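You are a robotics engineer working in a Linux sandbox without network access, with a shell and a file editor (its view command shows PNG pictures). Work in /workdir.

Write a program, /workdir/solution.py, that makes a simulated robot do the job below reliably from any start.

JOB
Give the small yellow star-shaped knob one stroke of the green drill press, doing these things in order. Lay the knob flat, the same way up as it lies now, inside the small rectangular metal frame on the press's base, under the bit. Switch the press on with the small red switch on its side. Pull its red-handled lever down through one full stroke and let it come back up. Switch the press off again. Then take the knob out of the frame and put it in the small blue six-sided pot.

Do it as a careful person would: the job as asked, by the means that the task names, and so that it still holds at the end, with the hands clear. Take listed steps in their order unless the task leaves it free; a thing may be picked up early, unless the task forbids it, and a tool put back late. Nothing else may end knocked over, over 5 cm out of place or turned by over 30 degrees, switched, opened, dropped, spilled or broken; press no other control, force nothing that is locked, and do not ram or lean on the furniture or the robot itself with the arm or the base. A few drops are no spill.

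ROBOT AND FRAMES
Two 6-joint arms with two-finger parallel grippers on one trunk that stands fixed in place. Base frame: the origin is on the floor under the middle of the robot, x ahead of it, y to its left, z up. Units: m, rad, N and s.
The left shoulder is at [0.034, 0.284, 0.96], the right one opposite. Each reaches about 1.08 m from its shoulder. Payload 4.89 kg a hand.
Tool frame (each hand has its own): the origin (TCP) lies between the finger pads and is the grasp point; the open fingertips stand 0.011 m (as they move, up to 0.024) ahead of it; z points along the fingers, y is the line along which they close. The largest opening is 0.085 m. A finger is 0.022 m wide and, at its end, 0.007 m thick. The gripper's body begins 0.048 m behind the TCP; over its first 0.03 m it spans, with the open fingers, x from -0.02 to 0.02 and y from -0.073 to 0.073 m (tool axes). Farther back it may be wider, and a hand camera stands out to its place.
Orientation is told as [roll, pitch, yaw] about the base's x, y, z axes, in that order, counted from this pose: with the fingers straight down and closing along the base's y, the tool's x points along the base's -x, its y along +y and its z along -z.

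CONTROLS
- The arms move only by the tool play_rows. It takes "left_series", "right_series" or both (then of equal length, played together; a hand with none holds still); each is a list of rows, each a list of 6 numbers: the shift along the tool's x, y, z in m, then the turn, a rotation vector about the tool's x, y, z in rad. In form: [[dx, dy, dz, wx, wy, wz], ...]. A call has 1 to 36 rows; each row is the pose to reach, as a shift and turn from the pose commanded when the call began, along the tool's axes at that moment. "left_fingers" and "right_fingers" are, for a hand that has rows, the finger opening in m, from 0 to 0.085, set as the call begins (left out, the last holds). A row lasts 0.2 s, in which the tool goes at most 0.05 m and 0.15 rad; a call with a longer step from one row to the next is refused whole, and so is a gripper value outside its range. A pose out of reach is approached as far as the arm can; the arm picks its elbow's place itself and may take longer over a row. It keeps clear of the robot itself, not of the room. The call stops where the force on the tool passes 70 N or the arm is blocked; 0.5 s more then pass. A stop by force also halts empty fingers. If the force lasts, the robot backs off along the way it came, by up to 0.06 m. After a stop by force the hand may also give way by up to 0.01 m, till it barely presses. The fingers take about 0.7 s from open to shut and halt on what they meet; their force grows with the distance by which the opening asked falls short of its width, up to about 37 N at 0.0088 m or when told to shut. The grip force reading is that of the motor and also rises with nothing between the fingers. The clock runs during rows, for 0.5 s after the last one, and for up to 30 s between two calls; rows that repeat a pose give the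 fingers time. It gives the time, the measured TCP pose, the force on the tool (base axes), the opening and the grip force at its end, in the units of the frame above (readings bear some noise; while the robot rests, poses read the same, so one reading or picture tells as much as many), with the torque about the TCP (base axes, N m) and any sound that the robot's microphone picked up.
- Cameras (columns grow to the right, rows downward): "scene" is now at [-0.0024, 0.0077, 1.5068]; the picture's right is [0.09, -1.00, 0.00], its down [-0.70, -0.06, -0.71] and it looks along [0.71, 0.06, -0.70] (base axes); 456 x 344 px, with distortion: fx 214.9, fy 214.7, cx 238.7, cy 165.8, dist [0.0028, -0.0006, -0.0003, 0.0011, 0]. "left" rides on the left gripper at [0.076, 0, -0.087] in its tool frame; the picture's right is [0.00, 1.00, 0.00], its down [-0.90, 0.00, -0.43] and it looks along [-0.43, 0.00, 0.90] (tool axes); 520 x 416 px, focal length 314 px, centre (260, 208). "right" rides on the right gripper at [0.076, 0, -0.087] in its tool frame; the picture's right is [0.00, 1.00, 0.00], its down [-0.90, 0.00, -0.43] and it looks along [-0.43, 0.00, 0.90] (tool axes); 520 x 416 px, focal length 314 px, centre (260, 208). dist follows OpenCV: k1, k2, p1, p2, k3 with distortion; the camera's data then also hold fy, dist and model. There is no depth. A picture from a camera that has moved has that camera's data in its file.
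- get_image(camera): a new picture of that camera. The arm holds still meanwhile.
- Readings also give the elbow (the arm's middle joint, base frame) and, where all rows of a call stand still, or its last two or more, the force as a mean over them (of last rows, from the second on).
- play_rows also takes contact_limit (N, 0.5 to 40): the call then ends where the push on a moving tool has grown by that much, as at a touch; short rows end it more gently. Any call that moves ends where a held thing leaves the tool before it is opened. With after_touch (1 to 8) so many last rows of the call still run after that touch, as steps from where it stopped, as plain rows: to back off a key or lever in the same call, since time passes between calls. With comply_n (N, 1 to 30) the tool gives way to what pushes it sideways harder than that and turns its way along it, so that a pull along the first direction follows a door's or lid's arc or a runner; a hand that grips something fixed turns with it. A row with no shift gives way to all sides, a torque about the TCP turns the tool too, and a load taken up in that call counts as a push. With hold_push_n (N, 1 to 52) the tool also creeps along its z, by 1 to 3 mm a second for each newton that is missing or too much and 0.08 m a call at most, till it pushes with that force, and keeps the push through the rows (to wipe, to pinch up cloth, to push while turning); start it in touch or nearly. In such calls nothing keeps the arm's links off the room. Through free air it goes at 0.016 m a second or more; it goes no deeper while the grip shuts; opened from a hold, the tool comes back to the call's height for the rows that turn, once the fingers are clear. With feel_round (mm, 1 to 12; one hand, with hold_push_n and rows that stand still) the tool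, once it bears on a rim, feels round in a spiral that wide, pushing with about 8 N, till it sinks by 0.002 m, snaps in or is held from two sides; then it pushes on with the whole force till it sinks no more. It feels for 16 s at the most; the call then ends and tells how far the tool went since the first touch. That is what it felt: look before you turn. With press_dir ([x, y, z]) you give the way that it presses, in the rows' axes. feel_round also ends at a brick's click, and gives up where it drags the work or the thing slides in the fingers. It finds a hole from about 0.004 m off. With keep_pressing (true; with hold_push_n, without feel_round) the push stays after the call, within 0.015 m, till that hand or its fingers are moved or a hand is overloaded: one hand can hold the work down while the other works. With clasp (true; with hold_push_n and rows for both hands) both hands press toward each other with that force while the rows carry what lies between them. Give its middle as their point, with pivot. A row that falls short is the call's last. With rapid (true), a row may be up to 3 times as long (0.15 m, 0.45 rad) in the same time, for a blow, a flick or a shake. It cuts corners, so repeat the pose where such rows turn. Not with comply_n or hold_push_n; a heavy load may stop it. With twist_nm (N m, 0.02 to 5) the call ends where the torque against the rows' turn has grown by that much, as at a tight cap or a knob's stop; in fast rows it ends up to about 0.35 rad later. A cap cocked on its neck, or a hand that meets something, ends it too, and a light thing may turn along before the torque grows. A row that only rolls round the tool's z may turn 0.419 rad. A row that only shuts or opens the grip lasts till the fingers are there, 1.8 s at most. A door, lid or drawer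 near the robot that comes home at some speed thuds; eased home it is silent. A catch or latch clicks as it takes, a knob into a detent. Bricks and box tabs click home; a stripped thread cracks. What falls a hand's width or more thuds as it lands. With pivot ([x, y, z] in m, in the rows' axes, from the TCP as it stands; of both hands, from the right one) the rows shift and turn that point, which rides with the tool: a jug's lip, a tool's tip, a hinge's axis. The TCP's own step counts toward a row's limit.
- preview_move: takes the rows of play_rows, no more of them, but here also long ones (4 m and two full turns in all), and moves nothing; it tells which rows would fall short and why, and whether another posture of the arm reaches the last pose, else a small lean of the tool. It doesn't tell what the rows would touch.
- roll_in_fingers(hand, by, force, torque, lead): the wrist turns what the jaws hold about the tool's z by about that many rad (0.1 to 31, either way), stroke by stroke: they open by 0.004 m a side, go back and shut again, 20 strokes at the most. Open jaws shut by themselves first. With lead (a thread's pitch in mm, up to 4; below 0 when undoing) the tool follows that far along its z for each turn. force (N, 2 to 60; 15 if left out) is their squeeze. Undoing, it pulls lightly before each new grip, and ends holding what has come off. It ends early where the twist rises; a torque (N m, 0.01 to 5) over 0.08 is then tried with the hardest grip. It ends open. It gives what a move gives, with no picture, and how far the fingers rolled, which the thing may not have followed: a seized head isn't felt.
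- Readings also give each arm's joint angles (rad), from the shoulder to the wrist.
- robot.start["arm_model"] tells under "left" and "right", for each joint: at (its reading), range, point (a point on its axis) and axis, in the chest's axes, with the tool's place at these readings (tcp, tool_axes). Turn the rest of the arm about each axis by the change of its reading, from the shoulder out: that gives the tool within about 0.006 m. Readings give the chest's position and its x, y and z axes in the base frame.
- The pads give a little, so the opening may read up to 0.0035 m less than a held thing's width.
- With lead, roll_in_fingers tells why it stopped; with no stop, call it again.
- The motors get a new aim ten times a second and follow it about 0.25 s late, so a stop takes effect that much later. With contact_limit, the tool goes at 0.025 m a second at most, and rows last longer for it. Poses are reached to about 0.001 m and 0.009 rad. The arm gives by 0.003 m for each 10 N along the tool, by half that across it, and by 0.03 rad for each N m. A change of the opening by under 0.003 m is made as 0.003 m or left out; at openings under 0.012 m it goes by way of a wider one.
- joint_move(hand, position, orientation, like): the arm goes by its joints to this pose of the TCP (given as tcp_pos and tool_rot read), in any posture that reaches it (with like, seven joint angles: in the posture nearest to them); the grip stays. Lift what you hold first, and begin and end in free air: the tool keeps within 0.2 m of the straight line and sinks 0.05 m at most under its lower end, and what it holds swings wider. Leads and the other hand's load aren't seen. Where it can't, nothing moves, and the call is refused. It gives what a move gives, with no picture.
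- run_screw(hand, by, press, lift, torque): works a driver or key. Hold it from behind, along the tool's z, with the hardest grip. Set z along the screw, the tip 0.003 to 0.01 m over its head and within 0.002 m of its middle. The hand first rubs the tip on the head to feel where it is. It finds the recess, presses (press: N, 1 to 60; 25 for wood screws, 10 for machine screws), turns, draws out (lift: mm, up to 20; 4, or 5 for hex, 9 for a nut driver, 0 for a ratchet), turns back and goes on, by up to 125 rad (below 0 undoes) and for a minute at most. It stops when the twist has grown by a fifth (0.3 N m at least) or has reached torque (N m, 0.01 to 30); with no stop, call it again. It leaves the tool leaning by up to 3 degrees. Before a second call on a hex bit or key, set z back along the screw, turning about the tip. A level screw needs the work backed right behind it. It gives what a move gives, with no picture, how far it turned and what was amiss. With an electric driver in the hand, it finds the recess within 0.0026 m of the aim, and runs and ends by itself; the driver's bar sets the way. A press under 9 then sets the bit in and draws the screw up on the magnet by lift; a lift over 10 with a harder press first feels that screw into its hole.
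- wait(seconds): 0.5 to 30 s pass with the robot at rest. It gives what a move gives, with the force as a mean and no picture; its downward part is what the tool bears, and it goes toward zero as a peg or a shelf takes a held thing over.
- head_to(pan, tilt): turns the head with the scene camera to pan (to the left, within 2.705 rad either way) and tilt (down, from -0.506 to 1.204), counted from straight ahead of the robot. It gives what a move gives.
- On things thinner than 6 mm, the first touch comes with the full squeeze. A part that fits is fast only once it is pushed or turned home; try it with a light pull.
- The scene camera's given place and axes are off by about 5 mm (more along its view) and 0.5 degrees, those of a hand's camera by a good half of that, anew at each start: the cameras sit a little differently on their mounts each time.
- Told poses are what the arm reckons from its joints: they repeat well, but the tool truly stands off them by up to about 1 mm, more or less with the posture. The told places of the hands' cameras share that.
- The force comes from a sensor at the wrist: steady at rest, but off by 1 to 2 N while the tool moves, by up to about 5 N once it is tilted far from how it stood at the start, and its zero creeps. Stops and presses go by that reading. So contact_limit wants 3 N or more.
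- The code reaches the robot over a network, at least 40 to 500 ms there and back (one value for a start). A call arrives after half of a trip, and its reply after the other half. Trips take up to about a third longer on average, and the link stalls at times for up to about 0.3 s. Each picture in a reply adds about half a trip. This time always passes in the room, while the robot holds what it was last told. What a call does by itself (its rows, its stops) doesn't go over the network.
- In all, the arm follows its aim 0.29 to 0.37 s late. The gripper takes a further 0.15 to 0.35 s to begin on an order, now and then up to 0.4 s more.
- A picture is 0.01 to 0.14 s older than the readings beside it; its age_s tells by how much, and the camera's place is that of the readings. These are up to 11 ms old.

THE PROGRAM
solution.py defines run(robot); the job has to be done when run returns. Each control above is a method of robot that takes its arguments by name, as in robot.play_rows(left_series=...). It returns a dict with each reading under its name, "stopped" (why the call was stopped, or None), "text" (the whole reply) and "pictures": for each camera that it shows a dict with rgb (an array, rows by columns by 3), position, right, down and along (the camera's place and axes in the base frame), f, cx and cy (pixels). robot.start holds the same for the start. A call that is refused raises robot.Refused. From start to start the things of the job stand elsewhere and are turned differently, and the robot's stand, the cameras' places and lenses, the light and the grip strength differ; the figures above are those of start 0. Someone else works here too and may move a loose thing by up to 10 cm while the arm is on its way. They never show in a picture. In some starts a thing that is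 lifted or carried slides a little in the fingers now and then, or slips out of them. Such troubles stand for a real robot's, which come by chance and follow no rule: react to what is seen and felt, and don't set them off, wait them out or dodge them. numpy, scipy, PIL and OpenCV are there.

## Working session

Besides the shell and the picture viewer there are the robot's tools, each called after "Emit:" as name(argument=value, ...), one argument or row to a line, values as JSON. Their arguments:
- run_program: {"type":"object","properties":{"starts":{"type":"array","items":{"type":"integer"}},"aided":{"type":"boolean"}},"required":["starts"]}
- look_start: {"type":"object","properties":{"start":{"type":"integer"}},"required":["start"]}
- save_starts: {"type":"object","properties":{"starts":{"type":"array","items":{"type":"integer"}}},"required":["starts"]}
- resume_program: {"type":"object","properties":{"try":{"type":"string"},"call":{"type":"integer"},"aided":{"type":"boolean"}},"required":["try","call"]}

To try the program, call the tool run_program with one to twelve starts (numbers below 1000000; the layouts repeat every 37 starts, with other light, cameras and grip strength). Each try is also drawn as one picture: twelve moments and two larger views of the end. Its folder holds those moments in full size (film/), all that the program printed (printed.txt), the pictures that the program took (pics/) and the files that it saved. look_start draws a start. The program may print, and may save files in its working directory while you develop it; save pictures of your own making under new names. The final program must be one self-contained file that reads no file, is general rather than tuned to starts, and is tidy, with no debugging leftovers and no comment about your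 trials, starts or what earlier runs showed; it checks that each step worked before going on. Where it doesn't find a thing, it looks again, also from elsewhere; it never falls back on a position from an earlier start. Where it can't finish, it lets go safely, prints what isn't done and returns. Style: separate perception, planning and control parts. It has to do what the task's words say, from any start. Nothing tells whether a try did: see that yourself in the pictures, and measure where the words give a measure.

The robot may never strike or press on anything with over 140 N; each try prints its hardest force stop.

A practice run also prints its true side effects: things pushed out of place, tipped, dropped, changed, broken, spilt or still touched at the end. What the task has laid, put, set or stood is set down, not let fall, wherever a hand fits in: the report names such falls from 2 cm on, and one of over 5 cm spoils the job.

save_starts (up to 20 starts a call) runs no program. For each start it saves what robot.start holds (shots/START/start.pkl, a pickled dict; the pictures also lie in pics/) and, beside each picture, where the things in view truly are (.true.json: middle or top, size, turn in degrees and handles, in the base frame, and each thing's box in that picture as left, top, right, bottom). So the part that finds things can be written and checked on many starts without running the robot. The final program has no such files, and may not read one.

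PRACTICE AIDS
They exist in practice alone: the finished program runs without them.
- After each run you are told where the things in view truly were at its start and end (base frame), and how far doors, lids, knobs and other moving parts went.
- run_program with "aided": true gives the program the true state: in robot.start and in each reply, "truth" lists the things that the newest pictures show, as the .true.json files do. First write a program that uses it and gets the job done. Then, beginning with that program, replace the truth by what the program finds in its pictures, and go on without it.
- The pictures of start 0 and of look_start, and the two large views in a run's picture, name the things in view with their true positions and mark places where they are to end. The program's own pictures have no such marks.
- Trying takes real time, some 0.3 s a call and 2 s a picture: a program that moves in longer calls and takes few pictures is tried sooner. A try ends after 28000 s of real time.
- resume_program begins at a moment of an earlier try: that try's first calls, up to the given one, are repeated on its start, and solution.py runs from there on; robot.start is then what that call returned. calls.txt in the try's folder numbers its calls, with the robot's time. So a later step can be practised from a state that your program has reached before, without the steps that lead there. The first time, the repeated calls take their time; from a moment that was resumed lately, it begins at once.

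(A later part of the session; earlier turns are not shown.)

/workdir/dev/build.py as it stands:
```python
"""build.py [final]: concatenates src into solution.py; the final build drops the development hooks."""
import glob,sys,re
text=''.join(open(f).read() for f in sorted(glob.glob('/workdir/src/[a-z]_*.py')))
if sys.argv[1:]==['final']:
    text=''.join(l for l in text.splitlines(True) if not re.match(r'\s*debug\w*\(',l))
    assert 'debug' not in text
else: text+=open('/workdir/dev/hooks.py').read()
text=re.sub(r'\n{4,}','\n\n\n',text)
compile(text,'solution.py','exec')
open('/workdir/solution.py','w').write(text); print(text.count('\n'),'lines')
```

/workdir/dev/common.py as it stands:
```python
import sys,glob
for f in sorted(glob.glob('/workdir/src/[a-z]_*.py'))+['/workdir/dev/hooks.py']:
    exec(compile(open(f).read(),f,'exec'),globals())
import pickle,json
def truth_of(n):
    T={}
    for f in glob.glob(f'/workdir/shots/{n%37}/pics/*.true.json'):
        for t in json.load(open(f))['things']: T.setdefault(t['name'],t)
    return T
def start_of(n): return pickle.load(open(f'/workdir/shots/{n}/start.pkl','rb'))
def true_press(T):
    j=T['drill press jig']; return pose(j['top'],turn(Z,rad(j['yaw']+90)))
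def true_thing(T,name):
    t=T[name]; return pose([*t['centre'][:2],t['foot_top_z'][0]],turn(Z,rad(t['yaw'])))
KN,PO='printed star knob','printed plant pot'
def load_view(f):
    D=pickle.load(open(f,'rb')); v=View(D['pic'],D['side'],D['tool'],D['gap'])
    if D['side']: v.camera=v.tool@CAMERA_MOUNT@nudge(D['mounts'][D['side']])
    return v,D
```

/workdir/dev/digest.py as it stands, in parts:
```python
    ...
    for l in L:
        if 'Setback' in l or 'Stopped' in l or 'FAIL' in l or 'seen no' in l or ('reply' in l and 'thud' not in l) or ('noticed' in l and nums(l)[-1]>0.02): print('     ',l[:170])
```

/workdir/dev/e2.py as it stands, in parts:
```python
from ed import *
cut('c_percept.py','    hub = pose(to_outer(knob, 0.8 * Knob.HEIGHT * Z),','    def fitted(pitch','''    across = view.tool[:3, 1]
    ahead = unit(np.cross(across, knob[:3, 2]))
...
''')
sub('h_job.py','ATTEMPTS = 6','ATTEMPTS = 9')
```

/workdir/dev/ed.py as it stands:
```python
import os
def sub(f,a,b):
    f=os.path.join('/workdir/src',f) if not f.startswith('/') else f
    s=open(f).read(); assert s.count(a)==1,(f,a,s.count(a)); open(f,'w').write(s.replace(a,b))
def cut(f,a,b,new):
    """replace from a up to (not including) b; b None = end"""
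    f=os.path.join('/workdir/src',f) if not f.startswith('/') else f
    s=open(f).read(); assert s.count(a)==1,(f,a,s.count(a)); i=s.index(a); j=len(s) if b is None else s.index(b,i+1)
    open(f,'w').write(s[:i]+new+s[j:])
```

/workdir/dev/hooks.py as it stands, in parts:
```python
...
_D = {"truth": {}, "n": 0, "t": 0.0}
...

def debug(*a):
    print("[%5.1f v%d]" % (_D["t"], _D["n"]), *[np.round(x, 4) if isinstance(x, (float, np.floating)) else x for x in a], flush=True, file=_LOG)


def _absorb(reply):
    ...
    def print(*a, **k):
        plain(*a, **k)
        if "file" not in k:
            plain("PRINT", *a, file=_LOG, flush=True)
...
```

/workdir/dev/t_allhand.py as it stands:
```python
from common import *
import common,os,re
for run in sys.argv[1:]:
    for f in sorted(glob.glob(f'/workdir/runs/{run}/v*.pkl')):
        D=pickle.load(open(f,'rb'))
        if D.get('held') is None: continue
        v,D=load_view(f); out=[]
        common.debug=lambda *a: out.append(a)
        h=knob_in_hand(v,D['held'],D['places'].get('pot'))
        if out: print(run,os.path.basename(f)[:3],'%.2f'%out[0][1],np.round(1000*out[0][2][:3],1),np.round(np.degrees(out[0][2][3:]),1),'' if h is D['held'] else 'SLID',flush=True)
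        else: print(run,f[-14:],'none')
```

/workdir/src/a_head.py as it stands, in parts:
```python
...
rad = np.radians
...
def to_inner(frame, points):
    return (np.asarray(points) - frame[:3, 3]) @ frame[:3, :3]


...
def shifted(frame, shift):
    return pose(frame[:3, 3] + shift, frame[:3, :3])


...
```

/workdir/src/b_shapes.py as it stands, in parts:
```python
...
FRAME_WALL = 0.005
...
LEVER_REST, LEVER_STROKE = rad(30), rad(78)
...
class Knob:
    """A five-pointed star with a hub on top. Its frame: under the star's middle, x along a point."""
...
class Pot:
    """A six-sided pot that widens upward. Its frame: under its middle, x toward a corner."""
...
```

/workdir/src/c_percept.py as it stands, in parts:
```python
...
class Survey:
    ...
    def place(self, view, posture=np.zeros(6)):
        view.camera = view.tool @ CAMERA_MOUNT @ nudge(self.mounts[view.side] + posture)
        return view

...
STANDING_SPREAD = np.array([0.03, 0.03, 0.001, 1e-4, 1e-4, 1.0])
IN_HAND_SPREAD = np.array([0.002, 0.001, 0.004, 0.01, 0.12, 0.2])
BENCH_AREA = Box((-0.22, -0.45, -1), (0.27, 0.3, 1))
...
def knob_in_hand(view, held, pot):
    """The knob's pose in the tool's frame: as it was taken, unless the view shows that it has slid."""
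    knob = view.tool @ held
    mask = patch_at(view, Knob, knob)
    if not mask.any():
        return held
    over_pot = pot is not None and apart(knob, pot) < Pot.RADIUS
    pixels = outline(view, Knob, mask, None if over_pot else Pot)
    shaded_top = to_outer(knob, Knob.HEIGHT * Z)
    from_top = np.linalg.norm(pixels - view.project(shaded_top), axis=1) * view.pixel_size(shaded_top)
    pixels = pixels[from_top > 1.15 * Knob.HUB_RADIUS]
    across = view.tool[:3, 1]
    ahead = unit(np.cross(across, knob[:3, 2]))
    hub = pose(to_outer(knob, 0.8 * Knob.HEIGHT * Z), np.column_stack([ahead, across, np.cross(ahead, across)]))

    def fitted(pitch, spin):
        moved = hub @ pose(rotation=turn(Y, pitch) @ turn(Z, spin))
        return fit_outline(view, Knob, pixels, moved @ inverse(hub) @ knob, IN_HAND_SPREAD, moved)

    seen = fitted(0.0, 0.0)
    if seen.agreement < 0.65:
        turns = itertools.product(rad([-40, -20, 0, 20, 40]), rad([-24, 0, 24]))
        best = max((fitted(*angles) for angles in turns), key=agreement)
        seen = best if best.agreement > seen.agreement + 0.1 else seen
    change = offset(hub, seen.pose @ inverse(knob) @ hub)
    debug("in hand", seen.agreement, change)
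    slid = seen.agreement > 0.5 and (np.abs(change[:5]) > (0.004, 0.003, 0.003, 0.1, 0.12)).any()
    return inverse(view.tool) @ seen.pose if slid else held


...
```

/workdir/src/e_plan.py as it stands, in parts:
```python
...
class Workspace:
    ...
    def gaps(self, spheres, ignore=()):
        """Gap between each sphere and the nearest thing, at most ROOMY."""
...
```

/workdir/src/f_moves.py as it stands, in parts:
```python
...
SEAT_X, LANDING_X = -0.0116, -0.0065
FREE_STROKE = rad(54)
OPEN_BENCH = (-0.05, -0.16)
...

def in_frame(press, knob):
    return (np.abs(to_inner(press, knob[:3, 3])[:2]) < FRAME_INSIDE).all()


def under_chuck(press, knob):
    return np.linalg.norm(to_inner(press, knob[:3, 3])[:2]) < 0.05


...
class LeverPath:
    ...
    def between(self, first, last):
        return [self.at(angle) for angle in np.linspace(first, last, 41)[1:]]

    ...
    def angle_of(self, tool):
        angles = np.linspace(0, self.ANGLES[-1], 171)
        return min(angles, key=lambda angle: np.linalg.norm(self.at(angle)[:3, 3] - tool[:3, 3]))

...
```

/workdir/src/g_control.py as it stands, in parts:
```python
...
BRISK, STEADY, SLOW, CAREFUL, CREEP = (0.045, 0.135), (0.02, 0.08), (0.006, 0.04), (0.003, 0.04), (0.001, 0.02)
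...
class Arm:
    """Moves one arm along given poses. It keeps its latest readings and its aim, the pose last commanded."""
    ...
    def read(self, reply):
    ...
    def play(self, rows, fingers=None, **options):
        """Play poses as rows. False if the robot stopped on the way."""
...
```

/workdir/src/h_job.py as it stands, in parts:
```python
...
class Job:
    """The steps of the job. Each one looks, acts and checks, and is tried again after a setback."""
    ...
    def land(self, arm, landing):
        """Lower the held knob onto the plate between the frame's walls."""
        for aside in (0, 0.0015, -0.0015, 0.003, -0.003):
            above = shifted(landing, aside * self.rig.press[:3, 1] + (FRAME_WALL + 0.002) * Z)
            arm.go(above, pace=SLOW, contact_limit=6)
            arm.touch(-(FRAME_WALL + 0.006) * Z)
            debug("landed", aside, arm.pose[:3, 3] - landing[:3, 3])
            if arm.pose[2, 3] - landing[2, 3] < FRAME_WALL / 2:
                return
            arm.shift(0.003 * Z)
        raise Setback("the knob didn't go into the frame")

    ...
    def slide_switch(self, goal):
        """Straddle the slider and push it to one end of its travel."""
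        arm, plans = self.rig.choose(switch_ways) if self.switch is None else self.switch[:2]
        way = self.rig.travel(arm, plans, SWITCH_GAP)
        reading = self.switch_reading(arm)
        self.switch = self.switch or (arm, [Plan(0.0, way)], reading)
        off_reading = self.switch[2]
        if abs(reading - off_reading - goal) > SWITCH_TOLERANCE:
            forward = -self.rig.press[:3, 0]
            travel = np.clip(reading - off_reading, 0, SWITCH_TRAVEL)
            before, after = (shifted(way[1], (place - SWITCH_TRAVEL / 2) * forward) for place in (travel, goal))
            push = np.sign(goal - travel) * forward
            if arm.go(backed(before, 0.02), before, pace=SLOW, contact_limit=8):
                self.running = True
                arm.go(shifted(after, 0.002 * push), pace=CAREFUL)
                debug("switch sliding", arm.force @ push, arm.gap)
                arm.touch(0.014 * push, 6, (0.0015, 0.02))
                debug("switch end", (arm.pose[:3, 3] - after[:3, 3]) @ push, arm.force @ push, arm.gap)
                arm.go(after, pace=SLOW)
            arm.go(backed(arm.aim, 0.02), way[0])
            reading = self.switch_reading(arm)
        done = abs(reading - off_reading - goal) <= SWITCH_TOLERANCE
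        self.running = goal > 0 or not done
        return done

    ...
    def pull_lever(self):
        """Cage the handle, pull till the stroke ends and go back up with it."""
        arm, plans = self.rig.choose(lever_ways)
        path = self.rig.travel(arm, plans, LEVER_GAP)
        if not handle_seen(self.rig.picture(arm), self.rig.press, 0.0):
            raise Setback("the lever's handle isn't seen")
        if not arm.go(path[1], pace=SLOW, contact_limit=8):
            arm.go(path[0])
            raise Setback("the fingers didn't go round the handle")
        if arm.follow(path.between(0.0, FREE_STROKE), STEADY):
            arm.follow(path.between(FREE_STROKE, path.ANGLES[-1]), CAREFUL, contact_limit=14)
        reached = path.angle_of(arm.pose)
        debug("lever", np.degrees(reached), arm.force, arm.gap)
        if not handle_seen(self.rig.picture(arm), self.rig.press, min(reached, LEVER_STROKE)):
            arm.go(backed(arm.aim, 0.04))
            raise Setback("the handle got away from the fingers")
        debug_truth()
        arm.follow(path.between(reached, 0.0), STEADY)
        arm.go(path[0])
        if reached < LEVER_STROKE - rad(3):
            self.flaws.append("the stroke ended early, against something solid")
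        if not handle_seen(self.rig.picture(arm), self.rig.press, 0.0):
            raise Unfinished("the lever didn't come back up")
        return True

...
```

```bash
cd /workdir; for d in runs/01[345]*; do echo -n "$(basename $d | cut -c10-) "; grep -hE "switch sliding|switch end|\] lever|\] switch -?0|at wall|in pot" $d/log.txt | sed -E 's/^\[[^]]*\] //; s/switch sliding/S/; s/switch end/E/; s/switch/r/' | awk '{ if($1=="S") printf "S%.0f ",-$2; else if($1=="E") printf "E%.1f/%.0f ",1000*$2,-$3; else if($1=="r") printf "r%.1f ",1000*$2; else if ($1=="lever") {gsub(/[][]/," "); printf "L%.0f/%.0fN ",$2,sqrt($3*$3+$4*$4+$5*$5)} else {gsub(/[][]/," "); printf "%s(%.1f %.1f %.1f) ",$2,1000*$3,1000*$4,1000*$5} }'; echo; done
```

```text
16 
17 wall(-2.2 0.1 2.1) r-0.2 S5 E5.1/5 r14.2 L79/9N r14.2 S4 E6.0/3 r0.2 pot(0.4 0.4 -0.3) 
18 wall(1.0 0.1 1.0) r-0.2 S8 E4.3/3 r13.8 L78/9N r14.0 S10 E6.4/6 r0.0 pot(-0.0 1.0 0.7) 
19 wall(1.0 -1.1 1.1) r4.0 S4 E6.3/3 r18.0 L78/7N r18.4 S6 E4.0/4 r3.8 pot(0.9 -0.1 0.6) 
21 wall(0.6 0.0 1.5) r-2.6 S8 E5.1/5 r11.2 L78/8N r11.6 S7 E6.0/4 r-3.0 pot(-0.6 -0.4 -1.3) 
27 wall(1.1 -0.0 1.7) r0.4 S5 E4.4/2 r14.4 L78/4N r14.6 S7 E5.9/5 r0.4 pot(-0.1 0.1 -0.7) 
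28 wall(0.0 -0.0 1.6) r-2.0 S4 E3.6/3 r12.4 L78/10N r12.2 S4 E5.7/4 r-1.4 pot(0.7 -0.1 -0.6) 
4 wall(0.9 -0.1 1.2) r-1.4 S9 E5.3/4 r13.2 L78/8N r12.8 S8 E5.6/4 r-1.6 pot(0.6 0.1 0.7) 
6 wall(0.2 0.7 1.3) r-0.8 S4 E4.9/3 r12.8 L78/8N r12.8 S3 E5.4/3 r-0.6 pot(0.8 -1.6 -0.5) 
8 wall(-0.5 -0.4 1.2) r1.2 S11 E5.1/8 r15.2 L78/9N r15.2 S6 E6.2/2 r1.2 
118 wall(0.8 0.3 0.6) r0.6 S7 E4.3/5 r14.4 L78/8N r15.2 S4 E6.1/1 r0.6 pot(-0.2 0.5 -0.4) 
119 wall(-0.1 -0.7 1.9) r-3.0 S7 E5.6/5 r11.0 L78/6N r10.8 S8 E5.8/6 r-2.8 pot(-0.1 -0.2 0.3) 
120 wall(1.3 0.5 1.6) r-0.4 S8 E4.8/4 r13.4 L78/15N r14.0 S8 E6.2/5 r-0.4 pot(0.5 -0.7 0.2) 
121 wall(1.2 0.8 1.3) r0.6 S5 E4.8/2 r14.6 L78/10N r14.6 S8 E6.0/5 r0.2 pot(0.6 0.2 0.4) 
122 wall(1.2 0.3 1.0) r1.0 S9 E4.2/5 r15.2 L78/11N r15.4 S9 E6.9/2 r0.8 pot(1.3 -0.3 -0.2) 
124 wall(1.3 -0.0 0.8) r-1.4 S7 E5.1/4 r13.2 L78/10N r13.0 S9 E6.2/5 r-1.6 pot(0.8 0.5 0.2) 
125 wall(0.8 0.1 1.7) r3.0 S6 E5.1/3 r17.8 L78/11N r17.2 S8 E5.6/3 r3.0 pot(0.0 0.1 0.5) 
127 wall(1.8 -0.6 0.9) r-1.2 S2 E4.9/-0 r12.2 L79/8N r12.2 S6 E5.4/6 r-1.4 pot(-0.9 0.8 -0.3) 
131 wall(1.4 -0.3 1.6) r0.4 S3 E4.4/3 r14.4 L78/3N r15.0 S4 E6.0/2 r0.4 pot(0.5 0.3 0.7) 
133 wall(0.8 -0.2 1.5) r-1.2 S5 E5.4/4 r12.8 L78/11N r13.0 S3 E5.2/3 r-1.0 pot(0.3 0.2 0.1) 
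1122 wall(1.2 0.5 1.7) r-2.8 S5 E3.6/3 r10.8 L78/11N r11.0 S4 E6.7/2 r-2.8 pot(0.3 -0.3 -0.1) 
1754 wall(1.1 -0.0 1.4) r-1.0 S5 E5.3/3 r12.8 L78/5N r13.0 S9 E5.7/6 r-0.8 pot(0.4 -0.2 0.1) 
2391 wall(-0.1 0.2 2.3) r-1.4 S7 E4.2/4 r12.4 L78/8N r11.6 S7 E6.1/3 r-2.0 pot(-0.5 -0.4 0.2) 
3021 wall(1.2 -0.3 1.0) r-0.8 S10 E5.0/4 r13.8 L78/8N r13.6 S8 E6.1/3 r-0.8 pot(-0.4 0.9 0.3) 
3651 wall(0.0 0.3 1.5) r-2.2 S4 E4.9/2 r12.6 L78/6N r12.0 S6 E5.5/3 r-2.2 pot(0.1 0.1 0.1) 
4281 wall(0.7 -0.8 1.4) r-1.8 S5 E4.2/4 r11.8 L78/10N r12.0 S3 E6.3/2 r-2.2 pot(0.5 -0.0 0.3) 
4913 wall(0.6 -0.6 0.8) r-2.0 S5 E5.0/4 r12.2 L78/7N r12.0 S6 E6.1/4 r-2.0 pot(0.9 -0.1 -0.4) 
5543 wall(0.9 -0.1 0.8) r-0.2 S7 E4.6/3 r13.4 L78/10N r14.0 S7 E6.0/3 r-0.4 pot(0.9 0.1 0.3) 
6173 wall(0.8 -0.3 1.3) r-2.6 S8 E4.6/5 r11.4 L78/11N r11.4 S5 E5.8/1 r-2.6 pot(1.0 -0.4 -0.5) 
6803 wall(1.0 1.0 0.7) r1.8 S8 E4.4/4 r15.8 L78/9N r16.4 S10 E6.7/6 r2.0 pot(0.2 -0.2 -0.2) 
7433 wall(1.3 -0.2 2.1) r-4.0 S7 E4.3/3 r10.2 L78/7N r10.2 S6 E6.6/3 r-3.6 pot(0.2 0.7 0.7) 
8063 wall(1.2 0.5 1.9) r1.0 S9 E4.8/4 r15.4 L78/8N r15.2 S7 E6.0/5 r1.0 pot(-0.0 0.2 0.6) 
```

```bash
cd /workdir/dev; cat > e3.py <<'E'
from ed import *
sub('h_job.py','''        if arm.follow(path.between(0.0, FREE_STROKE), STEADY):
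            arm.follow(path.between(FREE_STROKE, path.ANGLES[-1]), CAREFUL, contact_limit=14)
        reached = path.angle_of(arm.pose)
''','''        arm.follow(path.between(0.0, FREE_STROKE), STEADY)
        for _ in range(2):
            arm.follow(path.between(path.angle_of(arm.aim), path.ANGLES[-1]), CAREFUL, contact_limit=14)
            reached = path.angle_of(arm.pose)
            if reached > FULL_STROKE:
                break
''')
sub('h_job.py','if reached < LEVER_STROKE - rad(3):','if reached <= FULL_STROKE:')
sub('f_moves.py','FREE_STROKE = rad(54)','FREE_STROKE, FULL_STROKE = rad(54), LEVER_STROKE - rad(3)')
cut('f_moves.py','def in_frame(','def under_chuck(','')
E
python e3.py
cat > inject.py <<'E'


# ---- fault injection (development only) ----
_MODE = "@MODE@"
_plain_run = run


def run(robot):
    rng = np.random.default_rng(int(1e4 * abs(robot.start["left_tcp_pos"][0] + robot.start["right_tcp_pos"][2])))
    count = collections.Counter()

    def displaced(job, place, radius):
        for _ in range(200):
            a, d = rng.uniform(0, 2 * np.pi), rng.uniform(0.03, 0.1)
            new = shifted(place, d * np.array([np.cos(a), np.sin(a), 0]))
            ball = np.array([(*(new[:3, 3] + 0.01 * Z), radius)])
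            x = to_inner(job.rig.press, new[:3, 3])
            if job.rig.workspace.gaps(ball, ("bench",))[0] > 0.02 and -0.15 < x[0] < 0.16 and -0.28 < x[1] < 0.21:
                debug("INJECT moved", to_inner(job.rig.press, place[:3, 3]), "believed", x)
                return new
        return place

    if "move" in _MODE:
        locate, hover = Job.locate, Job.hover_over_pot

        def false_locate(self, thing, arm):
            found = locate(self, thing, arm)
            count[thing] += 1
            if thing is Knob and count[thing] == 1:
                del self.places[Knob]
                found = self.places[Knob] = displaced(self, found, Knob.RADIUS)
            return found

        def false_hover(self, arm):
            count["hover"] += 1
            if count["hover"] == 1:
                self.places[Pot] = displaced(self, self.places.pop(Pot), Pot.RADIUS)
            return hover(self, arm)
        Job.locate, Job.hover_over_pot = false_locate, false_hover
    if "drop" in _MODE:
        follow = Arm.follow

        def dropping(self, path, *a, **k):
            if self.held is not None:
                phase = "pot" if _D.get("step", "").startswith("put") else "frame"
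                count[phase] += 1
                if count[phase] == 1:
                    part = rng.uniform(0.05, 1.0)
                    follow(self, path[:max(2, int(part * len(path)))], *a, **k)
                    debug("INJECT drop at", part, to_inner(_D["rig"].press, (self.pose @ self.held)[:3, 3]))
                    held, self.held = self.held, None
                    self.play([self.aim] * 3, 0.022)
                    self.held = held
                    return self.play([self.aim] * 4, 0.0)
            return follow(self, path, *a, **k)
        Arm.follow = dropping
    _plain_run(robot)
E
python - <<'E'
from ed import *
sub('/workdir/dev/hooks.py','''def debug(*a):
''','''def debug(*a):
    if a and isinstance(a[0], str) and a[0] == "STEP":
        _D["step"] = a[1]
''')
sub('/workdir/dev/build.py',"else: text+=open('/workdir/dev/hooks.py').read()\n","else:\n    text+=open('/workdir/dev/hooks.py').read()\n    if sys.argv[1:]: text+=open('/workdir/dev/inject.py').read().replace('@MODE@',sys.argv[1])\n")
sub('/workdir/dev/digest.py',"if 'Setback' in l or","if 'INJECT' in l or 'Setback' in l or")
E
cd ..; python dev/build.py move
```

```text
2038 lines
```

Emit:
run_program(
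  starts=[8694,9001,9002,9003,9004,9005],
)

```text
start 8694: the program ran to its end; ended at 242 s after 97 calls; force stops 0; side effects: none; picture: runs/016_start8694/film.png
truly, at the start (base frame, m): printed star knob middle [0.834, -0.069, 0.752], turned 23.0 degrees; drill press jig top [0.682, 0.074, 0.76], turned -45.0 degrees; drill press power switch middle [0.713, 0.159, 0.935], slid to 0.0 (shut 0.0, open 0.014); drill press lever middle [0.711, 0.033, 1.029], turned to -0.0 degrees (shut 0.0, open 78.0); printed plant pot middle [0.467, 0.105, 0.768], turned 157.0 degrees; drill press ram middle [0.683, 0.075, 0.943], slid to -0.0 (shut 0.0, open 0.055)
truly, at the end (base frame, m): printed star knob middle [0.467, 0.104, 0.756], turned -77.0 degrees; drill press jig top [0.682, 0.074, 0.76], turned -45.0 degrees; drill press power switch middle [0.713, 0.159, 0.935], slid to -0.0 (shut 0.0, open 0.014); drill press lever middle [0.711, 0.033, 1.029], turned to -0.0 degrees (shut 0.0, open 78.0); printed plant pot middle [0.468, 0.104, 0.768], turned 158.0 degrees
truly, parts that move: drill press power switch slides from 0 (shut) to 14 (open) mm: 0 at the start, 0 to 14 on the way, -0 at the end; drill press lever turns from 0 (shut) to 78 (open) degrees: -0 at the start, -0 to 76.6 on the way, -0 at the end; drill press ram slides from 0 (shut) to 55 (open) mm: -0 at the start, -0 to 53.5 on the way, -0 at the end; drill press chuck turns from 0 (shut) to 360 (open) degrees: 0 at the start, 0 to 158957 on the way, 158957 at the end; disc sander disc turns from 0 (shut) to 360 (open) degrees: 0 at the start, 0 to 0 on the way, 0 at the end; red model car rear wheels turns from 0 (shut) to 360 (open) degrees: -0 at the start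, -0 to -0 on the way, -0 at the end; red model car front wheels turns from 0 (shut) to 360 (open) degrees: -0 at the start, -0 to -0 on the way, -0 at the end
Setback: the knob isn't where it was.
The job is done.

start 9001: the program ran to its end; ended at 298 s after 124 calls; force stops 0; side effects: none; picture: runs/016_start9001/film.png
truly, at the start (base frame, m): printed star knob middle [0.749, -0.188, 0.752], turned 151.0 degrees; drill press jig top [0.718, 0.039, 0.76], turned -45.0 degrees; drill press power switch middle [0.748, 0.124, 0.935], slid to 0.0 (shut 0.0, open 0.014); drill press lever middle [0.746, -0.002, 1.029], turned to -0.0 degrees (shut 0.0, open 78.0); printed plant pot middle [0.588, 0.006, 0.768], turned 175.0 degrees; drill press ram middle [0.719, 0.04, 0.943], slid to -0.0 (shut 0.0, open 0.055)
truly, at the end (base frame, m): printed star knob middle [0.59, 0.006, 0.756], turned 173.0 degrees; drill press jig top [0.718, 0.039, 0.76], turned -45.0 degrees; drill press power switch middle [0.748, 0.124, 0.935], slid to -0.0 (shut 0.0, open 0.014); drill press lever middle [0.746, -0.002, 1.029], turned to -0.0 degrees (shut 0.0, open 78.0); printed plant pot middle [0.59, 0.006, 0.768], turned 174.0 degrees
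truly, parts that move: drill press power switch slides from 0 (shut) to 14 (open) mm: 0 at the start, 0 to 14 on the way, -0 at the end; drill press lever turns from 0 (shut) to 78 (open) degrees: -0 at the start, -0 to 76.6 on the way, -0 at the end; drill press ram slides from 0 (shut) to 55 (open) mm: -0 at the start, -0 to 53.5 on the way, -0 at the end; drill press chuck turns from 0 (shut) to 360 (open) degrees: 0 at the start, 0 to 158280 on the way, 158280 at the end; disc sander disc turns from 0 (shut) to 360 (open) degrees: 0 at the start, 0 to 0 on the way, 0 at the end
Setback: the knob isn't where it was.
Setback: the knob didn't go into the frame.
Setback: the knob slipped out of the fingers.
The job is done.

start 9002: the program ran to its end; ended at 241 s after 96 calls; force stops 0; side effects: none; picture: runs/016_start9002/film.png
truly, at the start (base frame, m): printed star knob middle [0.747, -0.165, 0.752], turned 68.0 degrees; drill press jig top [0.824, -0.067, 0.76], turned -45.0 degrees; drill press power switch middle [0.854, 0.018, 0.935], slid to 0.0 (shut 0.0, open 0.014); drill press lever middle [0.852, -0.108, 1.029], turned to -0.0 degrees (shut 0.0, open 78.0); printed plant pot middle [0.8, 0.174, 0.768], turned 153.0 degrees
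truly, at the end (base frame, m): printed star knob middle [0.801, 0.173, 0.756], turned 60.0 degrees; drill press jig top [0.824, -0.067, 0.76], turned -45.0 degrees; drill press power switch middle [0.854, 0.018, 0.935], slid to -0.0 (shut 0.0, open 0.014); drill press lever middle [0.852, -0.108, 1.029], turned to -0.0 degrees (shut 0.0, open 78.0); printed plant pot middle [0.8, 0.173, 0.768], turned 153.0 degrees
truly, parts that move: drill press power switch slides from 0 (shut) to 14 (open) mm: 0 at the start, 0 to 14 on the way, -0 at the end; drill press lever turns from 0 (shut) to 78 (open) degrees: -0 at the start, -0 to 76.6 on the way, -0 at the end; drill press ram slides from 0 (shut) to 55 (open) mm: -0 at the start, -0 to 53.5 on the way, -0 at the end; drill press chuck turns from 0 (shut) to 360 (open) degrees: 0 at the start, 0 to 155127 on the way, 155127 at the end; disc sander disc turns from 0 (shut) to 360 (open) degrees: 0 at the start, 0 to 0 on the way, 0 at the end; blue model car front wheels turns from 0 (shut) to 360 (open) degrees: -0 at the start, -0 to -0 on the way, -0 at the end; blue model car rear wheels turns from 0 (shut) to 360 (open) degrees: -0 at the start, -0 to -0 on the way, -0 at the end
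Setback: the knob isn't where it was.
The job is done.

start 9003: the program ran to its end; ended at 256 s after 94 calls; force stops 0; side effects: none; picture: runs/016_start9003/film.png
truly, at the start (base frame, m): printed star knob middle [0.786, -0.115, 0.752], turned 180.0 degrees; drill press jig top [0.753, 0.074, 0.76], turned -45.0 degrees; drill press power switch middle [0.784, 0.159, 0.935], slid to 0.0 (shut 0.0, open 0.014); drill press lever middle [0.781, 0.033, 1.029], turned to -0.0 degrees (shut 0.0, open 78.0); printed plant pot middle [0.721, 0.199, 0.768], turned 41.0 degrees
truly, at the end (base frame, m): printed star knob middle [0.721, 0.198, 0.756], turned 171.0 degrees; drill press jig top [0.753, 0.074, 0.76], turned -45.0 degrees; drill press power switch middle [0.784, 0.159, 0.935], slid to -0.0 (shut 0.0, open 0.014); drill press lever middle [0.781, 0.033, 1.029], turned to -0.0 degrees (shut 0.0, open 78.0); printed plant pot middle [0.722, 0.198, 0.768], turned 41.0 degrees
truly, parts that move: drill press power switch slides from 0 (shut) to 14 (open) mm: 0 at the start, 0 to 14 on the way, -0 at the end; drill press lever turns from 0 (shut) to 78 (open) degrees: -0 at the start, -0 to 76.6 on the way, -0 at the end; drill press ram slides from 0 (shut) to 55 (open) mm: -0 at the start, -0 to 53.5 on the way, -0 at the end; drill press chuck turns from 0 (shut) to 360 (open) degrees: 0 at the start, 0 to 159028 on the way, 159028 at the end; disc sander disc turns from 0 (shut) to 360 (open) degrees: 0 at the start, 0 to 0 on the way, 0 at the end; blue model car front wheels turns from 0 (shut) to 360 (open) degrees: -0 at the start, -0 to -0 on the way, -0 at the end
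Setback: the knob isn't where it was.
The job is done.

start 9004: the program ran to its end; ended at 280 s after 100 calls; force stops 0; side effects: none; picture: runs/016_start9004/film.png
truly, at the start (base frame, m): printed star knob middle [0.785, -0.058, 0.752], turned 47.0 degrees; drill press jig top [0.612, 0.074, 0.76], turned -45.0 degrees; drill press power switch middle [0.642, 0.159, 0.935], slid to 0.0 (shut 0.0, open 0.014); drill press lever middle [0.64, 0.033, 1.029], turned to -0.0 degrees (shut 0.0, open 78.0); printed plant pot middle [0.602, 0.211, 0.768], turned -128.0 degrees; drill press ram middle [0.613, 0.075, 0.943], slid to -0.0 (shut 0.0, open 0.055); drill press chuck middle [0.612, 0.074, 0.861], turned to 0.0 degrees (shut 0.0, open 360.0)
truly, at the end (base frame, m): printed star knob middle [0.606, 0.213, 0.756], turned 16.0 degrees; drill press jig top [0.612, 0.074, 0.76], turned -45.0 degrees; drill press power switch middle [0.642, 0.159, 0.935], slid to -0.0 (shut 0.0, open 0.014); drill press lever middle [0.64, 0.033, 1.029], turned to -0.0 degrees (shut 0.0, open 78.0); printed plant pot middle [0.606, 0.212, 0.768], turned -129.0 degrees; model car middle [0.46, 0.7, 0.928], turned 120.0 degrees
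truly, parts that move: drill press power switch slides from 0 (shut) to 14 (open) mm: 0 at the start, 0 to 14 on the way, -0 at the end; drill press lever turns from 0 (shut) to 78 (open) degrees: -0 at the start, -0 to 76.6 on the way, -0 at the end; drill press ram slides from 0 (shut) to 55 (open) mm: -0 at the start, -0 to 53.5 on the way, -0 at the end; drill press chuck turns from 0 (shut) to 360 (open) degrees: 0 at the start, 0 to 164510 on the way, 164510 at the end; disc sander disc turns from 0 (shut) to 360 (open) degrees: 0 at the start, 0 to 0 on the way, 0 at the end; red model car front wheels turns from 0 (shut) to 360 (open) degrees: -0 at the start, -0 to -0 on the way, -0 at the end; blue model car rear wheels turns from 0 (shut) to 360 (open) degrees: -0 at the start, -0 to -0 on the way, -0 at the end; blue model car front wheels turns from 0 (shut) to 360 (open) degrees: -0 at the start, -0 to -0 on the way, -0 at the end
Setback: the knob isn't where it was.
The job is done.

start 9005: the program ran to its end; ended at 236 s after 98 calls; force stops 0; side effects: none; picture: runs/016_start9005/film.png
truly, at the start (base frame, m): printed star knob middle [0.788, -0.168, 0.752], turned 96.0 degrees; drill press jig top [0.682, 0.074, 0.76], turned -45.0 degrees; drill press power switch middle [0.713, 0.159, 0.935], slid to 0.0 (shut 0.0, open 0.014); drill press lever middle [0.711, 0.033, 1.029], turned to -0.0 degrees (shut 0.0, open 78.0); printed plant pot middle [0.606, -0.023, 0.768], turned 72.0 degrees
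truly, at the end (base frame, m): printed star knob middle [0.607, -0.023, 0.756], turned 155.0 degrees; drill press jig top [0.682, 0.074, 0.76], turned -45.0 degrees; drill press power switch middle [0.713, 0.159, 0.935], slid to -0.0 (shut 0.0, open 0.014); drill press lever middle [0.711, 0.033, 1.029], turned to -0.0 degrees (shut 0.0, open 78.0); printed plant pot middle [0.607, -0.023, 0.768], turned 72.0 degrees; filament spool middle [0.282, 0.962, 0.71], turned -39.0 degrees
truly, parts that move: drill press power switch slides from 0 (shut) to 14 (open) mm: 0 at the start, 0 to 14 on the way, -0 at the end; drill press lever turns from 0 (shut) to 78 (open) degrees: -0 at the start, -0 to 76.6 on the way, -0 at the end; red model car rear wheels turns from 0 (shut) to 360 (open) degrees: -0 at the start, -0 to -0 on the way, -0 at the end; red model car front wheels turns from 0 (shut) to 360 (open) degrees: -0 at the start, -0 to -0 on the way, -0 at the end; drill press ram slides from 0 (shut) to 55 (open) mm: -0 at the start, -0 to 53.5 on the way, -0 at the end; drill press chuck turns from 0 (shut) to 360 (open) degrees: 0 at the start, 0 to 156123 on the way, 156123 at the end; disc sander disc turns from 0 (shut) to 360 (open) degrees: 0 at the start, 0 to 0 on the way, 0 at the end; disc sander power switch slides from 0 (shut) to 14 (open) mm: 0 at the start, 0 to 0 on the way, 0 at the end
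Setback: the knob isn't where it was.
The job is done.
```

```bash
cd /workdir; sed -n 6,45p runs/016_start9001/log.txt | cut -c1-220; python dev/digest.py 016 | cut -c1-230
```

```text
[ 20.4 v4] noticed pot 0.9458 0.0007
[ 20.4 v4] survey 3 mount [1.9 0.3 2.6 1.9 2.5 0.3] press [0.7174 0.0382 0.7601] 44.83 
[ 25.3 v5] survey 4 mount [1.9 0.4 2.9 2.  3.9 1.8] press [0.7174 0.0386 0.7601] 44.85 
[ 29.8 v6] seen knob 0.94 [-137.2 -183.3  -19.8] 34.3
[ 29.8 v6] INJECT moved [-0.1372 -0.1833 -0.0198] believed [-0.0496 -0.1919 -0.0198]
[ 29.8 v6] pick right 0.0 0.0
PRINT Setback: the knob isn't where it was.
[ 36.5 v8] seen knob 0.95 [-136.4 -182.9  -19.7] 34.6
[ 40.0 v9] seen knob 0.97 [-137.2 -183.3  -19.3] 34.0
[ 40.0 v9] pick right 0.0 0.0
[ 43.7 v10] still there knob 0.9551 0.0003 1.0
[ 55.2 v11] in hand 0.9311 [-0.0017 -0.0002 -0.002   0.0033  0.0208  0.0324]
[ 63.1 v11] landed 0 [-0.0001  0.0005  0.0033]
[ 68.3 v11] landed 0.0015 [-0.0014  0.0007  0.0032]
[ 73.5 v11] landed -0.0015 [ 0.0013 -0.0014  0.0031]
[ 78.6 v11] landed 0.003 [-0.0017  0.0011  0.003 ]
[ 83.9 v11] landed -0.003 [ 0.0014 -0.0017  0.003 ]
PRINT Setback: the knob didn't go into the frame.
[ 89.3 v11]    reply right stopped in row 6 (right hand): the held thing left the tool; the commanded pose is now the measured one [] gap 0.0000
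PRINT Setback: the knob slipped out of the fingers.
[ 93.3 v12] seen knob 0.96 [ -29.4 -155.7  -19.5] -8.1
[ 99.0 v13] seen knob 0.96 [ -29.4 -157.   -19.6] -7.5
[ 99.0 v13] pick right 0.0 0.0
[103.0 v14] still there knob 0.9817 0.0001 1.0
[114.0 v15] in hand 0.9417 [-0.0002 -0.0002 -0.0001 -0.0019 -0.0048  0.0094]
[122.1 v15] landed 0 [ 0.0001 -0.0001  0.0005]
[126.1 v15] at wall [0.0003 0.0003 0.0018]
[134.8 v16] seen knob 0.93 [-11.1  -0.3   0.3] -3.3
[134.8 v16] STEP switch the press on
[148.5 v17] switch 0.002
[154.9 v17] switch sliding -3.0381 0.0181
[157.2 v17] switch end 0.0056 -3.3209 0.0181
[160.9 v18] switch 0.016
[160.9 v18] STEP pull the lever
[174.7 v18]    aim right [-3.9 -1.2  1.7  7.3 -1.3  4.7]
[192.3 v19]    reply right stopped in row 33 (right hand): touch ['heard: thud, thud'] gap 0.0359
[192.3 v19] lever 78.0 [ 1.3 -3.4 12.5] 0.0359
[200.9 v21] STEP switch the press off
[217.2 v22] switch 0.016
[223.6 v22] switch sliding -3.4661 0.0181
016_start8694 | k0err 0.6 | K 0.96 0.97 0.97 0.93 0.81 0.44 | P 0.99 0.99 0.99 | seat -11.5,0.2 -10.8,1.1 | hand 0.94/0.7/0 0.95/1.3/-2 0.92/0.7/2 | still 0.96/0.5/1.00 0.83/0.9/0.99 0.97/37.5/0.44 0.97/1.2/1.00 | land 1
      [ 26.8 v6] INJECT moved [ 0.0066 -0.208  -0.0198] believed [-0.0338 -0.237  -0.0198]
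      PRINT Setback: the knob isn't where it was.
      [199.9 v22] INJECT moved [-0.1297  0.174  -0.0202] believed [-0.1004  0.1991 -0.0202]
      [203.5 v23] noticed pot 0.9701 0.0383
016_start9001 | k0err 1.6 | K 0.94 0.95 0.97 0.96 0.96 0.93 0.83 | P 0.99 0.98 0.98 | seat -11.1,-0.3 -10.5,0.6 | hand 0.93/2.6/1 0.94/0.3/-0 0.97/1.4/-0 0.97/1.3/0 | still 0.96/0.3/1.00 0.98/0.1/1.00 0.70/1.6/0.99 0.97/0.9/1.00 |
      [ 29.8 v6] INJECT moved [-0.1372 -0.1833 -0.0198] believed [-0.0496 -0.1919 -0.0198]
      PRINT Setback: the knob isn't where it was.
      PRINT Setback: the knob didn't go into the frame.
      [ 89.3 v11]    reply right stopped in row 6 (right hand): the held thing left the tool; the commanded pose is now the measured one [] gap 0.0000
      PRINT Setback: the knob slipped out of the fingers.
      [261.4 v26] INJECT moved [-0.1144  0.0676 -0.0205] believed [-0.1464  0.0066 -0.0205]
      [264.1 v27] noticed pot 0.959 0.0689
016_start9002 | k0err 1.4 | K 0.94 0.96 0.95 0.94 0.87 | P 0.98 0.97 0.99 | seat -11.7,-0.2 -11.0,0.5 | hand 0.96/1.7/0 0.98/1.2/1 0.94/1.2/1 | still 0.96/0.8/1.00 0.82/0.6/1.00 0.70/58.7/0.49 0.91/0.7/1.00 | land 1
      [ 25.0 v6] INJECT moved [-0.1224 -0.0146 -0.0198] believed [-0.1368  0.023  -0.0198]
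      PRINT Setback: the knob isn't where it was.
      [195.9 v22] INJECT moved [ 0.1538  0.1872 -0.0205] believed [ 0.0933  0.1785 -0.0205]
      [199.9 v23] noticed pot 0.914 0.0597
016_start9003 | k0err 0.8 | K 0.93 0.96 0.96 0.93 0.87 | P 0.97 0.97 0.97 | seat -11.2,0.5 -11.2,1.1 | hand 0.95/0.2/0 0.96/1.2/0 0.96/1.2/1 | still 0.97/1.4/1.00 0.70/0.6/0.99 0.95/38.7/0.33 0.81/0.7/1.00 | land 1
      [ 27.9 v6] INJECT moved [-0.1095 -0.1572 -0.0196] believed [-0.0557 -0.1186 -0.0196]
      PRINT Setback: the knob isn't where it was.
      [207.9 v22] INJECT moved [ 0.0661  0.1107 -0.0204] believed [ 0.0927  0.1388 -0.0204]
      [211.9 v23] noticed pot 0.9591 0.0386
016_start9004 | k0err 0.4 | K 0.96 0.82 0.95 0.87 0.79 | P 0.97 0.96 0.98 | seat -10.7,-1.4 -10.2,-0.0 | hand 0.96/0.4/0 0.92/4.2/-0 0.94/0.2/-0 0.96/0.2/0 | still 0.97/0.6/1.00 0.73/2.2/1.00 0.90/0.3/1.00 | land 1
      [ 26.4 v6] INJECT moved [ 0.0292 -0.2153 -0.0198] believed [ 0.0542 -0.1255 -0.0198]
      PRINT Setback: the knob isn't where it was.
      [223.8 v22] INJECT moved [ 0.0902  0.103  -0.02  ] believed [ 0.1595  0.1598 -0.02  ]
      [231.4 v23] noticed pot 0.9302 0.0905
016_start9005 | k0err 0.9 | K 0.95 0.95 0.96 0.91 0.86 | P 0.99 0.99 0.98 | seat -11.8,-0.3 -11.6,0.1 | hand 0.98/1.1/0 0.97/0.6/1 0.94/0.5/0 | still 0.96/0.5/1.00 0.75/0.9/1.00 0.58/33.0/0.56 0.97/1.0/1.00 | land 2
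      [ 11.2 v2] noticed pot 0.9731 0.0215
      [ 27.5 v6] INJECT moved [-0.0954 -0.2456 -0.0198] believed [-0.0112 -0.2236 -0.0198]
      PRINT Setback: the knob isn't where it was.
      [201.7 v22] INJECT moved [-0.1221 -0.015  -0.0199] believed [-0.1434 -0.0423 -0.0199]
      [204.3 v23] noticed pot 0.9588 0.0334
```

```bash
cd /workdir/dev; cat > t_slide.py <<'E'
from common import *
import common,os,re
cases=['013_start17/v08','015_start7433/v20','016_start9001/v11','016_start9004/v22']
import subprocess
print(subprocess.getoutput('grep -h -A1 "in hand" ../runs/015_start7433/log.txt ../runs/016_start9004/log.txt | grep -E "in hand|in pot"; grep "in pot" ../runs/015_start7433/log.txt ../runs/016_start9004/log.txt'))
for c in sys.argv[1:]:
    f=glob.glob(f'/workdir/runs/{c}_*.pkl')[0]
    v,D=load_view(f)
    for sx,sp in ((0.002,0.12),(0.001,0.12),(0.0005,0.12),(0.0005,0.04)):
        common.IN_HAND_SPREAD[0]=sx; common.IN_HAND_SPREAD[4]=sp; out=[]
        common.debug=lambda *a: out.append(a)
        h=knob_in_hand(v,D['held'],D['places'].get('pot'))
        print(c,sx,sp,'%.2f'%out[0][1],np.round(1000*out[0][2][:3],1),np.round(np.degrees(out[0][2][3:]),1))
E
python t_slide.py 013_start17/v08 016_start9001/v11
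```

```text
[ 41.7 v8] in hand 0.9424 [-0.0014 -0.0002 -0.0011 -0.003  -0.0079  0.0028]
[191.7 v20] in hand 0.8976 [-0.0035  0.0002 -0.0031  0.0033 -0.0075  0.0203]
[193.8 v21] in hand 0.8977 [ 0.0006 -0.     -0.0002  0.0026  0.0218 -0.0024]
[ 56.6 v11] in hand 0.9631 [ 0.0003 -0.0002  0.0002 -0.0009  0.0086 -0.0089]
[231.4 v23] in hand 0.9221 [-0.0017  0.0004 -0.0038 -0.0008 -0.0037 -0.0337]
[233.8 v24] in hand 0.935 [ 0.0001  0.0001 -0.0001 -0.0007 -0.0055 -0.0029]
[247.8 v26] in hand 0.958 [0.0002 0.     0.     0.0029 0.0025 0.0111]
../runs/015_start7433/log.txt:[200.0 v21] in pot [0.0002 0.0007 0.0007]
../runs/016_start9004/log.txt:[254.2 v26] in pot [-0.0005  0.0008  0.0005]
013_start17/v08 0.002 0.12 0.94 [-2.3  0.2 -4.1] [ 0.   0.9 -0.9]
013_start17/v08 0.001 0.12 0.93 [-0.9  0.1 -4.7] [0.1 1.4 0. ]
013_start17/v08 0.0005 0.12 0.92 [-0.2  0.1 -5. ] [0.1 1.5 0.1]
013_start17/v08 0.0005 0.04 0.92 [-0.3  0.1 -5. ] [0.1 0.8 0.1]
016_start9001/v11 0.002 0.12 0.93 [-1.7 -0.2 -2. ] [0.2 1.2 1.9]
016_start9001/v11 0.001 0.12 0.93 [-1.1 -0.2 -2.3] [0.1 1.1 1.4]
016_start9001/v11 0.0005 0.12 0.92 [-0.3 -0.2 -2.6] [0.1 1.6 1.2]
016_start9001/v11 0.0005 0.04 0.92 [-0.3 -0.2 -2.6] [0.1 1.  1.6]
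```

```bash
cd /workdir/dev; cat > e4.py <<'E'
from ed import *
sub('c_percept.py','IN_HAND_SPREAD = np.array([0.002, 0.001,','IN_HAND_SPREAD = np.array([0.0007, 0.001,')
sub('c_percept.py','(0.004, 0.003, 0.003, 0.1, 0.12)','(0.003, 0.003, 0.0018, 0.1, 0.12)')
sub('h_job.py','< FRAME_WALL / 2:','< 0.7 * FRAME_WALL:')
E
python e4.py; ls ../runs | grep -E "^01[56]" | xargs -P 2 -n 9 python t_allhand.py | sort | awk '{print $1,$2,$3,$4,$5,$6,$7,$NF}' | sed 's/_start/:/' | paste - - | cut -c1-170; cd ..; python dev/build.py drop
```

```text
015:1122 v08 0.95 [-0.5 -0.8 -1. ] -1.2]	015:1122 v20 0.96 [ 0. 0.1 -1. ]
015:1754 v08 0.90 [-0.1 -0.5 -0.9] [-0.1 0.7]	015:1754 v20 0.90 [ 0. -0.6 0.3] 0.7]
015:2391 v08 0.93 [-0.1 -0.2 -0.6] [-0.2 6.3]	015:2391 v20 0.91 [-0.6 -0.6 -2.2] [-0.1 SLID
015:3021 v08 0.95 [-0.2 -0.6 -0.5] [-0.1 ]	015:3021 v20 0.96 [ 0.2 -0.9 0.3] 6.3]
015:3651 v08 0.95 [-0.1 -0.3 -0.5] [-0.1 -1.4]	015:3651 v20 0.91 [ 0.2 0.2 -0. -1.9]
015:4281 v08 0.93 [-0.1 0.4 -0.4] [0.2 1.3]	015:4281 v20 0.91 [-0.1 -1.1 0.2] [-0. 2.3]
015:4913 v08 0.95 [-0.2 -0.3 -0.3] [0. 0.4]	015:4913 v20 0.92 [ 0.2 -1. 0.2] 3.1]
015:5543 v08 0.95 [-0.3 -0.4 -0.7] [-0.1 -1.3]	015:5543 v20 0.83 [-0.4 -0.9 -1.1] [-0.3 -0.3]
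015:6173 v08 0.84 [ 0. 0. -1.] -0.1]	015:6173 v20 0.94 [ 0.2 -0.4 0.7] -1.8]
015:6803 v08 0.95 [-0.3 -0.7 -0.7] [-0.2 -0.2]	015:6803 v20 0.95 [-0.1 -0.7 -0.8] [ -5.9]
015:7433 v08 0.93 [-0.8 -0.3 -1.3] [-0.1 0.6]	015:7433 v20 0.86 [-1.1 0.2 -4.1] [0.2 SLID
015:7433 v21 0.90 [ 0.2 -0. -0.1] 0.1]	015:8063 v08 0.93 [-0.3 0.2 -1.4] [0.1 1.2]
015:8063 v20 0.93 [-0. -0.4 -0.2] [0.1 0.2]	016:8694 v11 0.94 [-0.2 -0.5 -0.4] [-0.1 ]
016:8694 v23 0.94 [-0.3 -0.9 0.2] [-0.2 -0.2]	016:8694 v24 0.94 [-0.4 -0.6 -0.3] [ -6.4]
016:8694 v25 0.92 [ 0.1 -0.6 -0.2] -6.8]	016:9001 v11 0.92 [-0.7 -0.1 -2.4] [0.1 SLID
016:9001 v15 0.94 [-0.1 -0.2 -0.2] [-0. 0.6]	016:9001 v27 0.98 [-0.2 -1.5 -0.2] [-0.2 -2.1]
016:9001 v28 0.96 [-0.2 -1.3 -0.4] [-0.1 -1.6]	016:9001 v29 0.97 [ 0. -1.3 0.1] ]
016:9002 v11 0.95 [-0.7 0.2 -1.4] [0. 1.5]	016:9002 v23 0.92 [ 0.3 -1.4 -0.1] 4.2]
016:9002 v24 0.90 [ 0.1 -0.6 -0.1] 5.4]	016:9002 v25 0.94 [ 0.1 -1.1 0.3] 4.1]
016:9003 v11 0.95 [-0.1 0. 0.2] [-0.1 1.5]	016:9003 v23 0.96 [-0.1 -1.1 -0.4] [-0.1 ]
016:9003 v24 0.97 [-0.3 -1.1 -0.5] [-0.2 1.2]	016:9003 v25 0.96 [-0.1 -1.2 -0.2] [-0.1 1.7]
016:9004 v11 0.96 [ 0.2 -0.2 0.3] -0.7]	016:9004 v23 0.93 [-0.8 0.4 -4.1] [-0. SLID
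016:9004 v24 0.94 [ 0.1 0.1 -0.1] -0.2]	016:9004 v25 0.94 [-0.4 0.2 -0.2] [ 0.2]
016:9004 v26 0.96 [0.1 0. 0. ] 0.6]	016:9005 v11 0.98 [-0.1 -0.9 -0.5] [-0.1 -1.1]
016:9005 v23 0.97 [-0.1 -0.5 -0.3] [-0.1 ]	016:9005 v24 0.97 [-0.1 -0.2 -0.4] [-0. -2.3]
016:9005 v25 0.94 [ 0.2 -0.2 -0. -1.4]	
2038 lines
```

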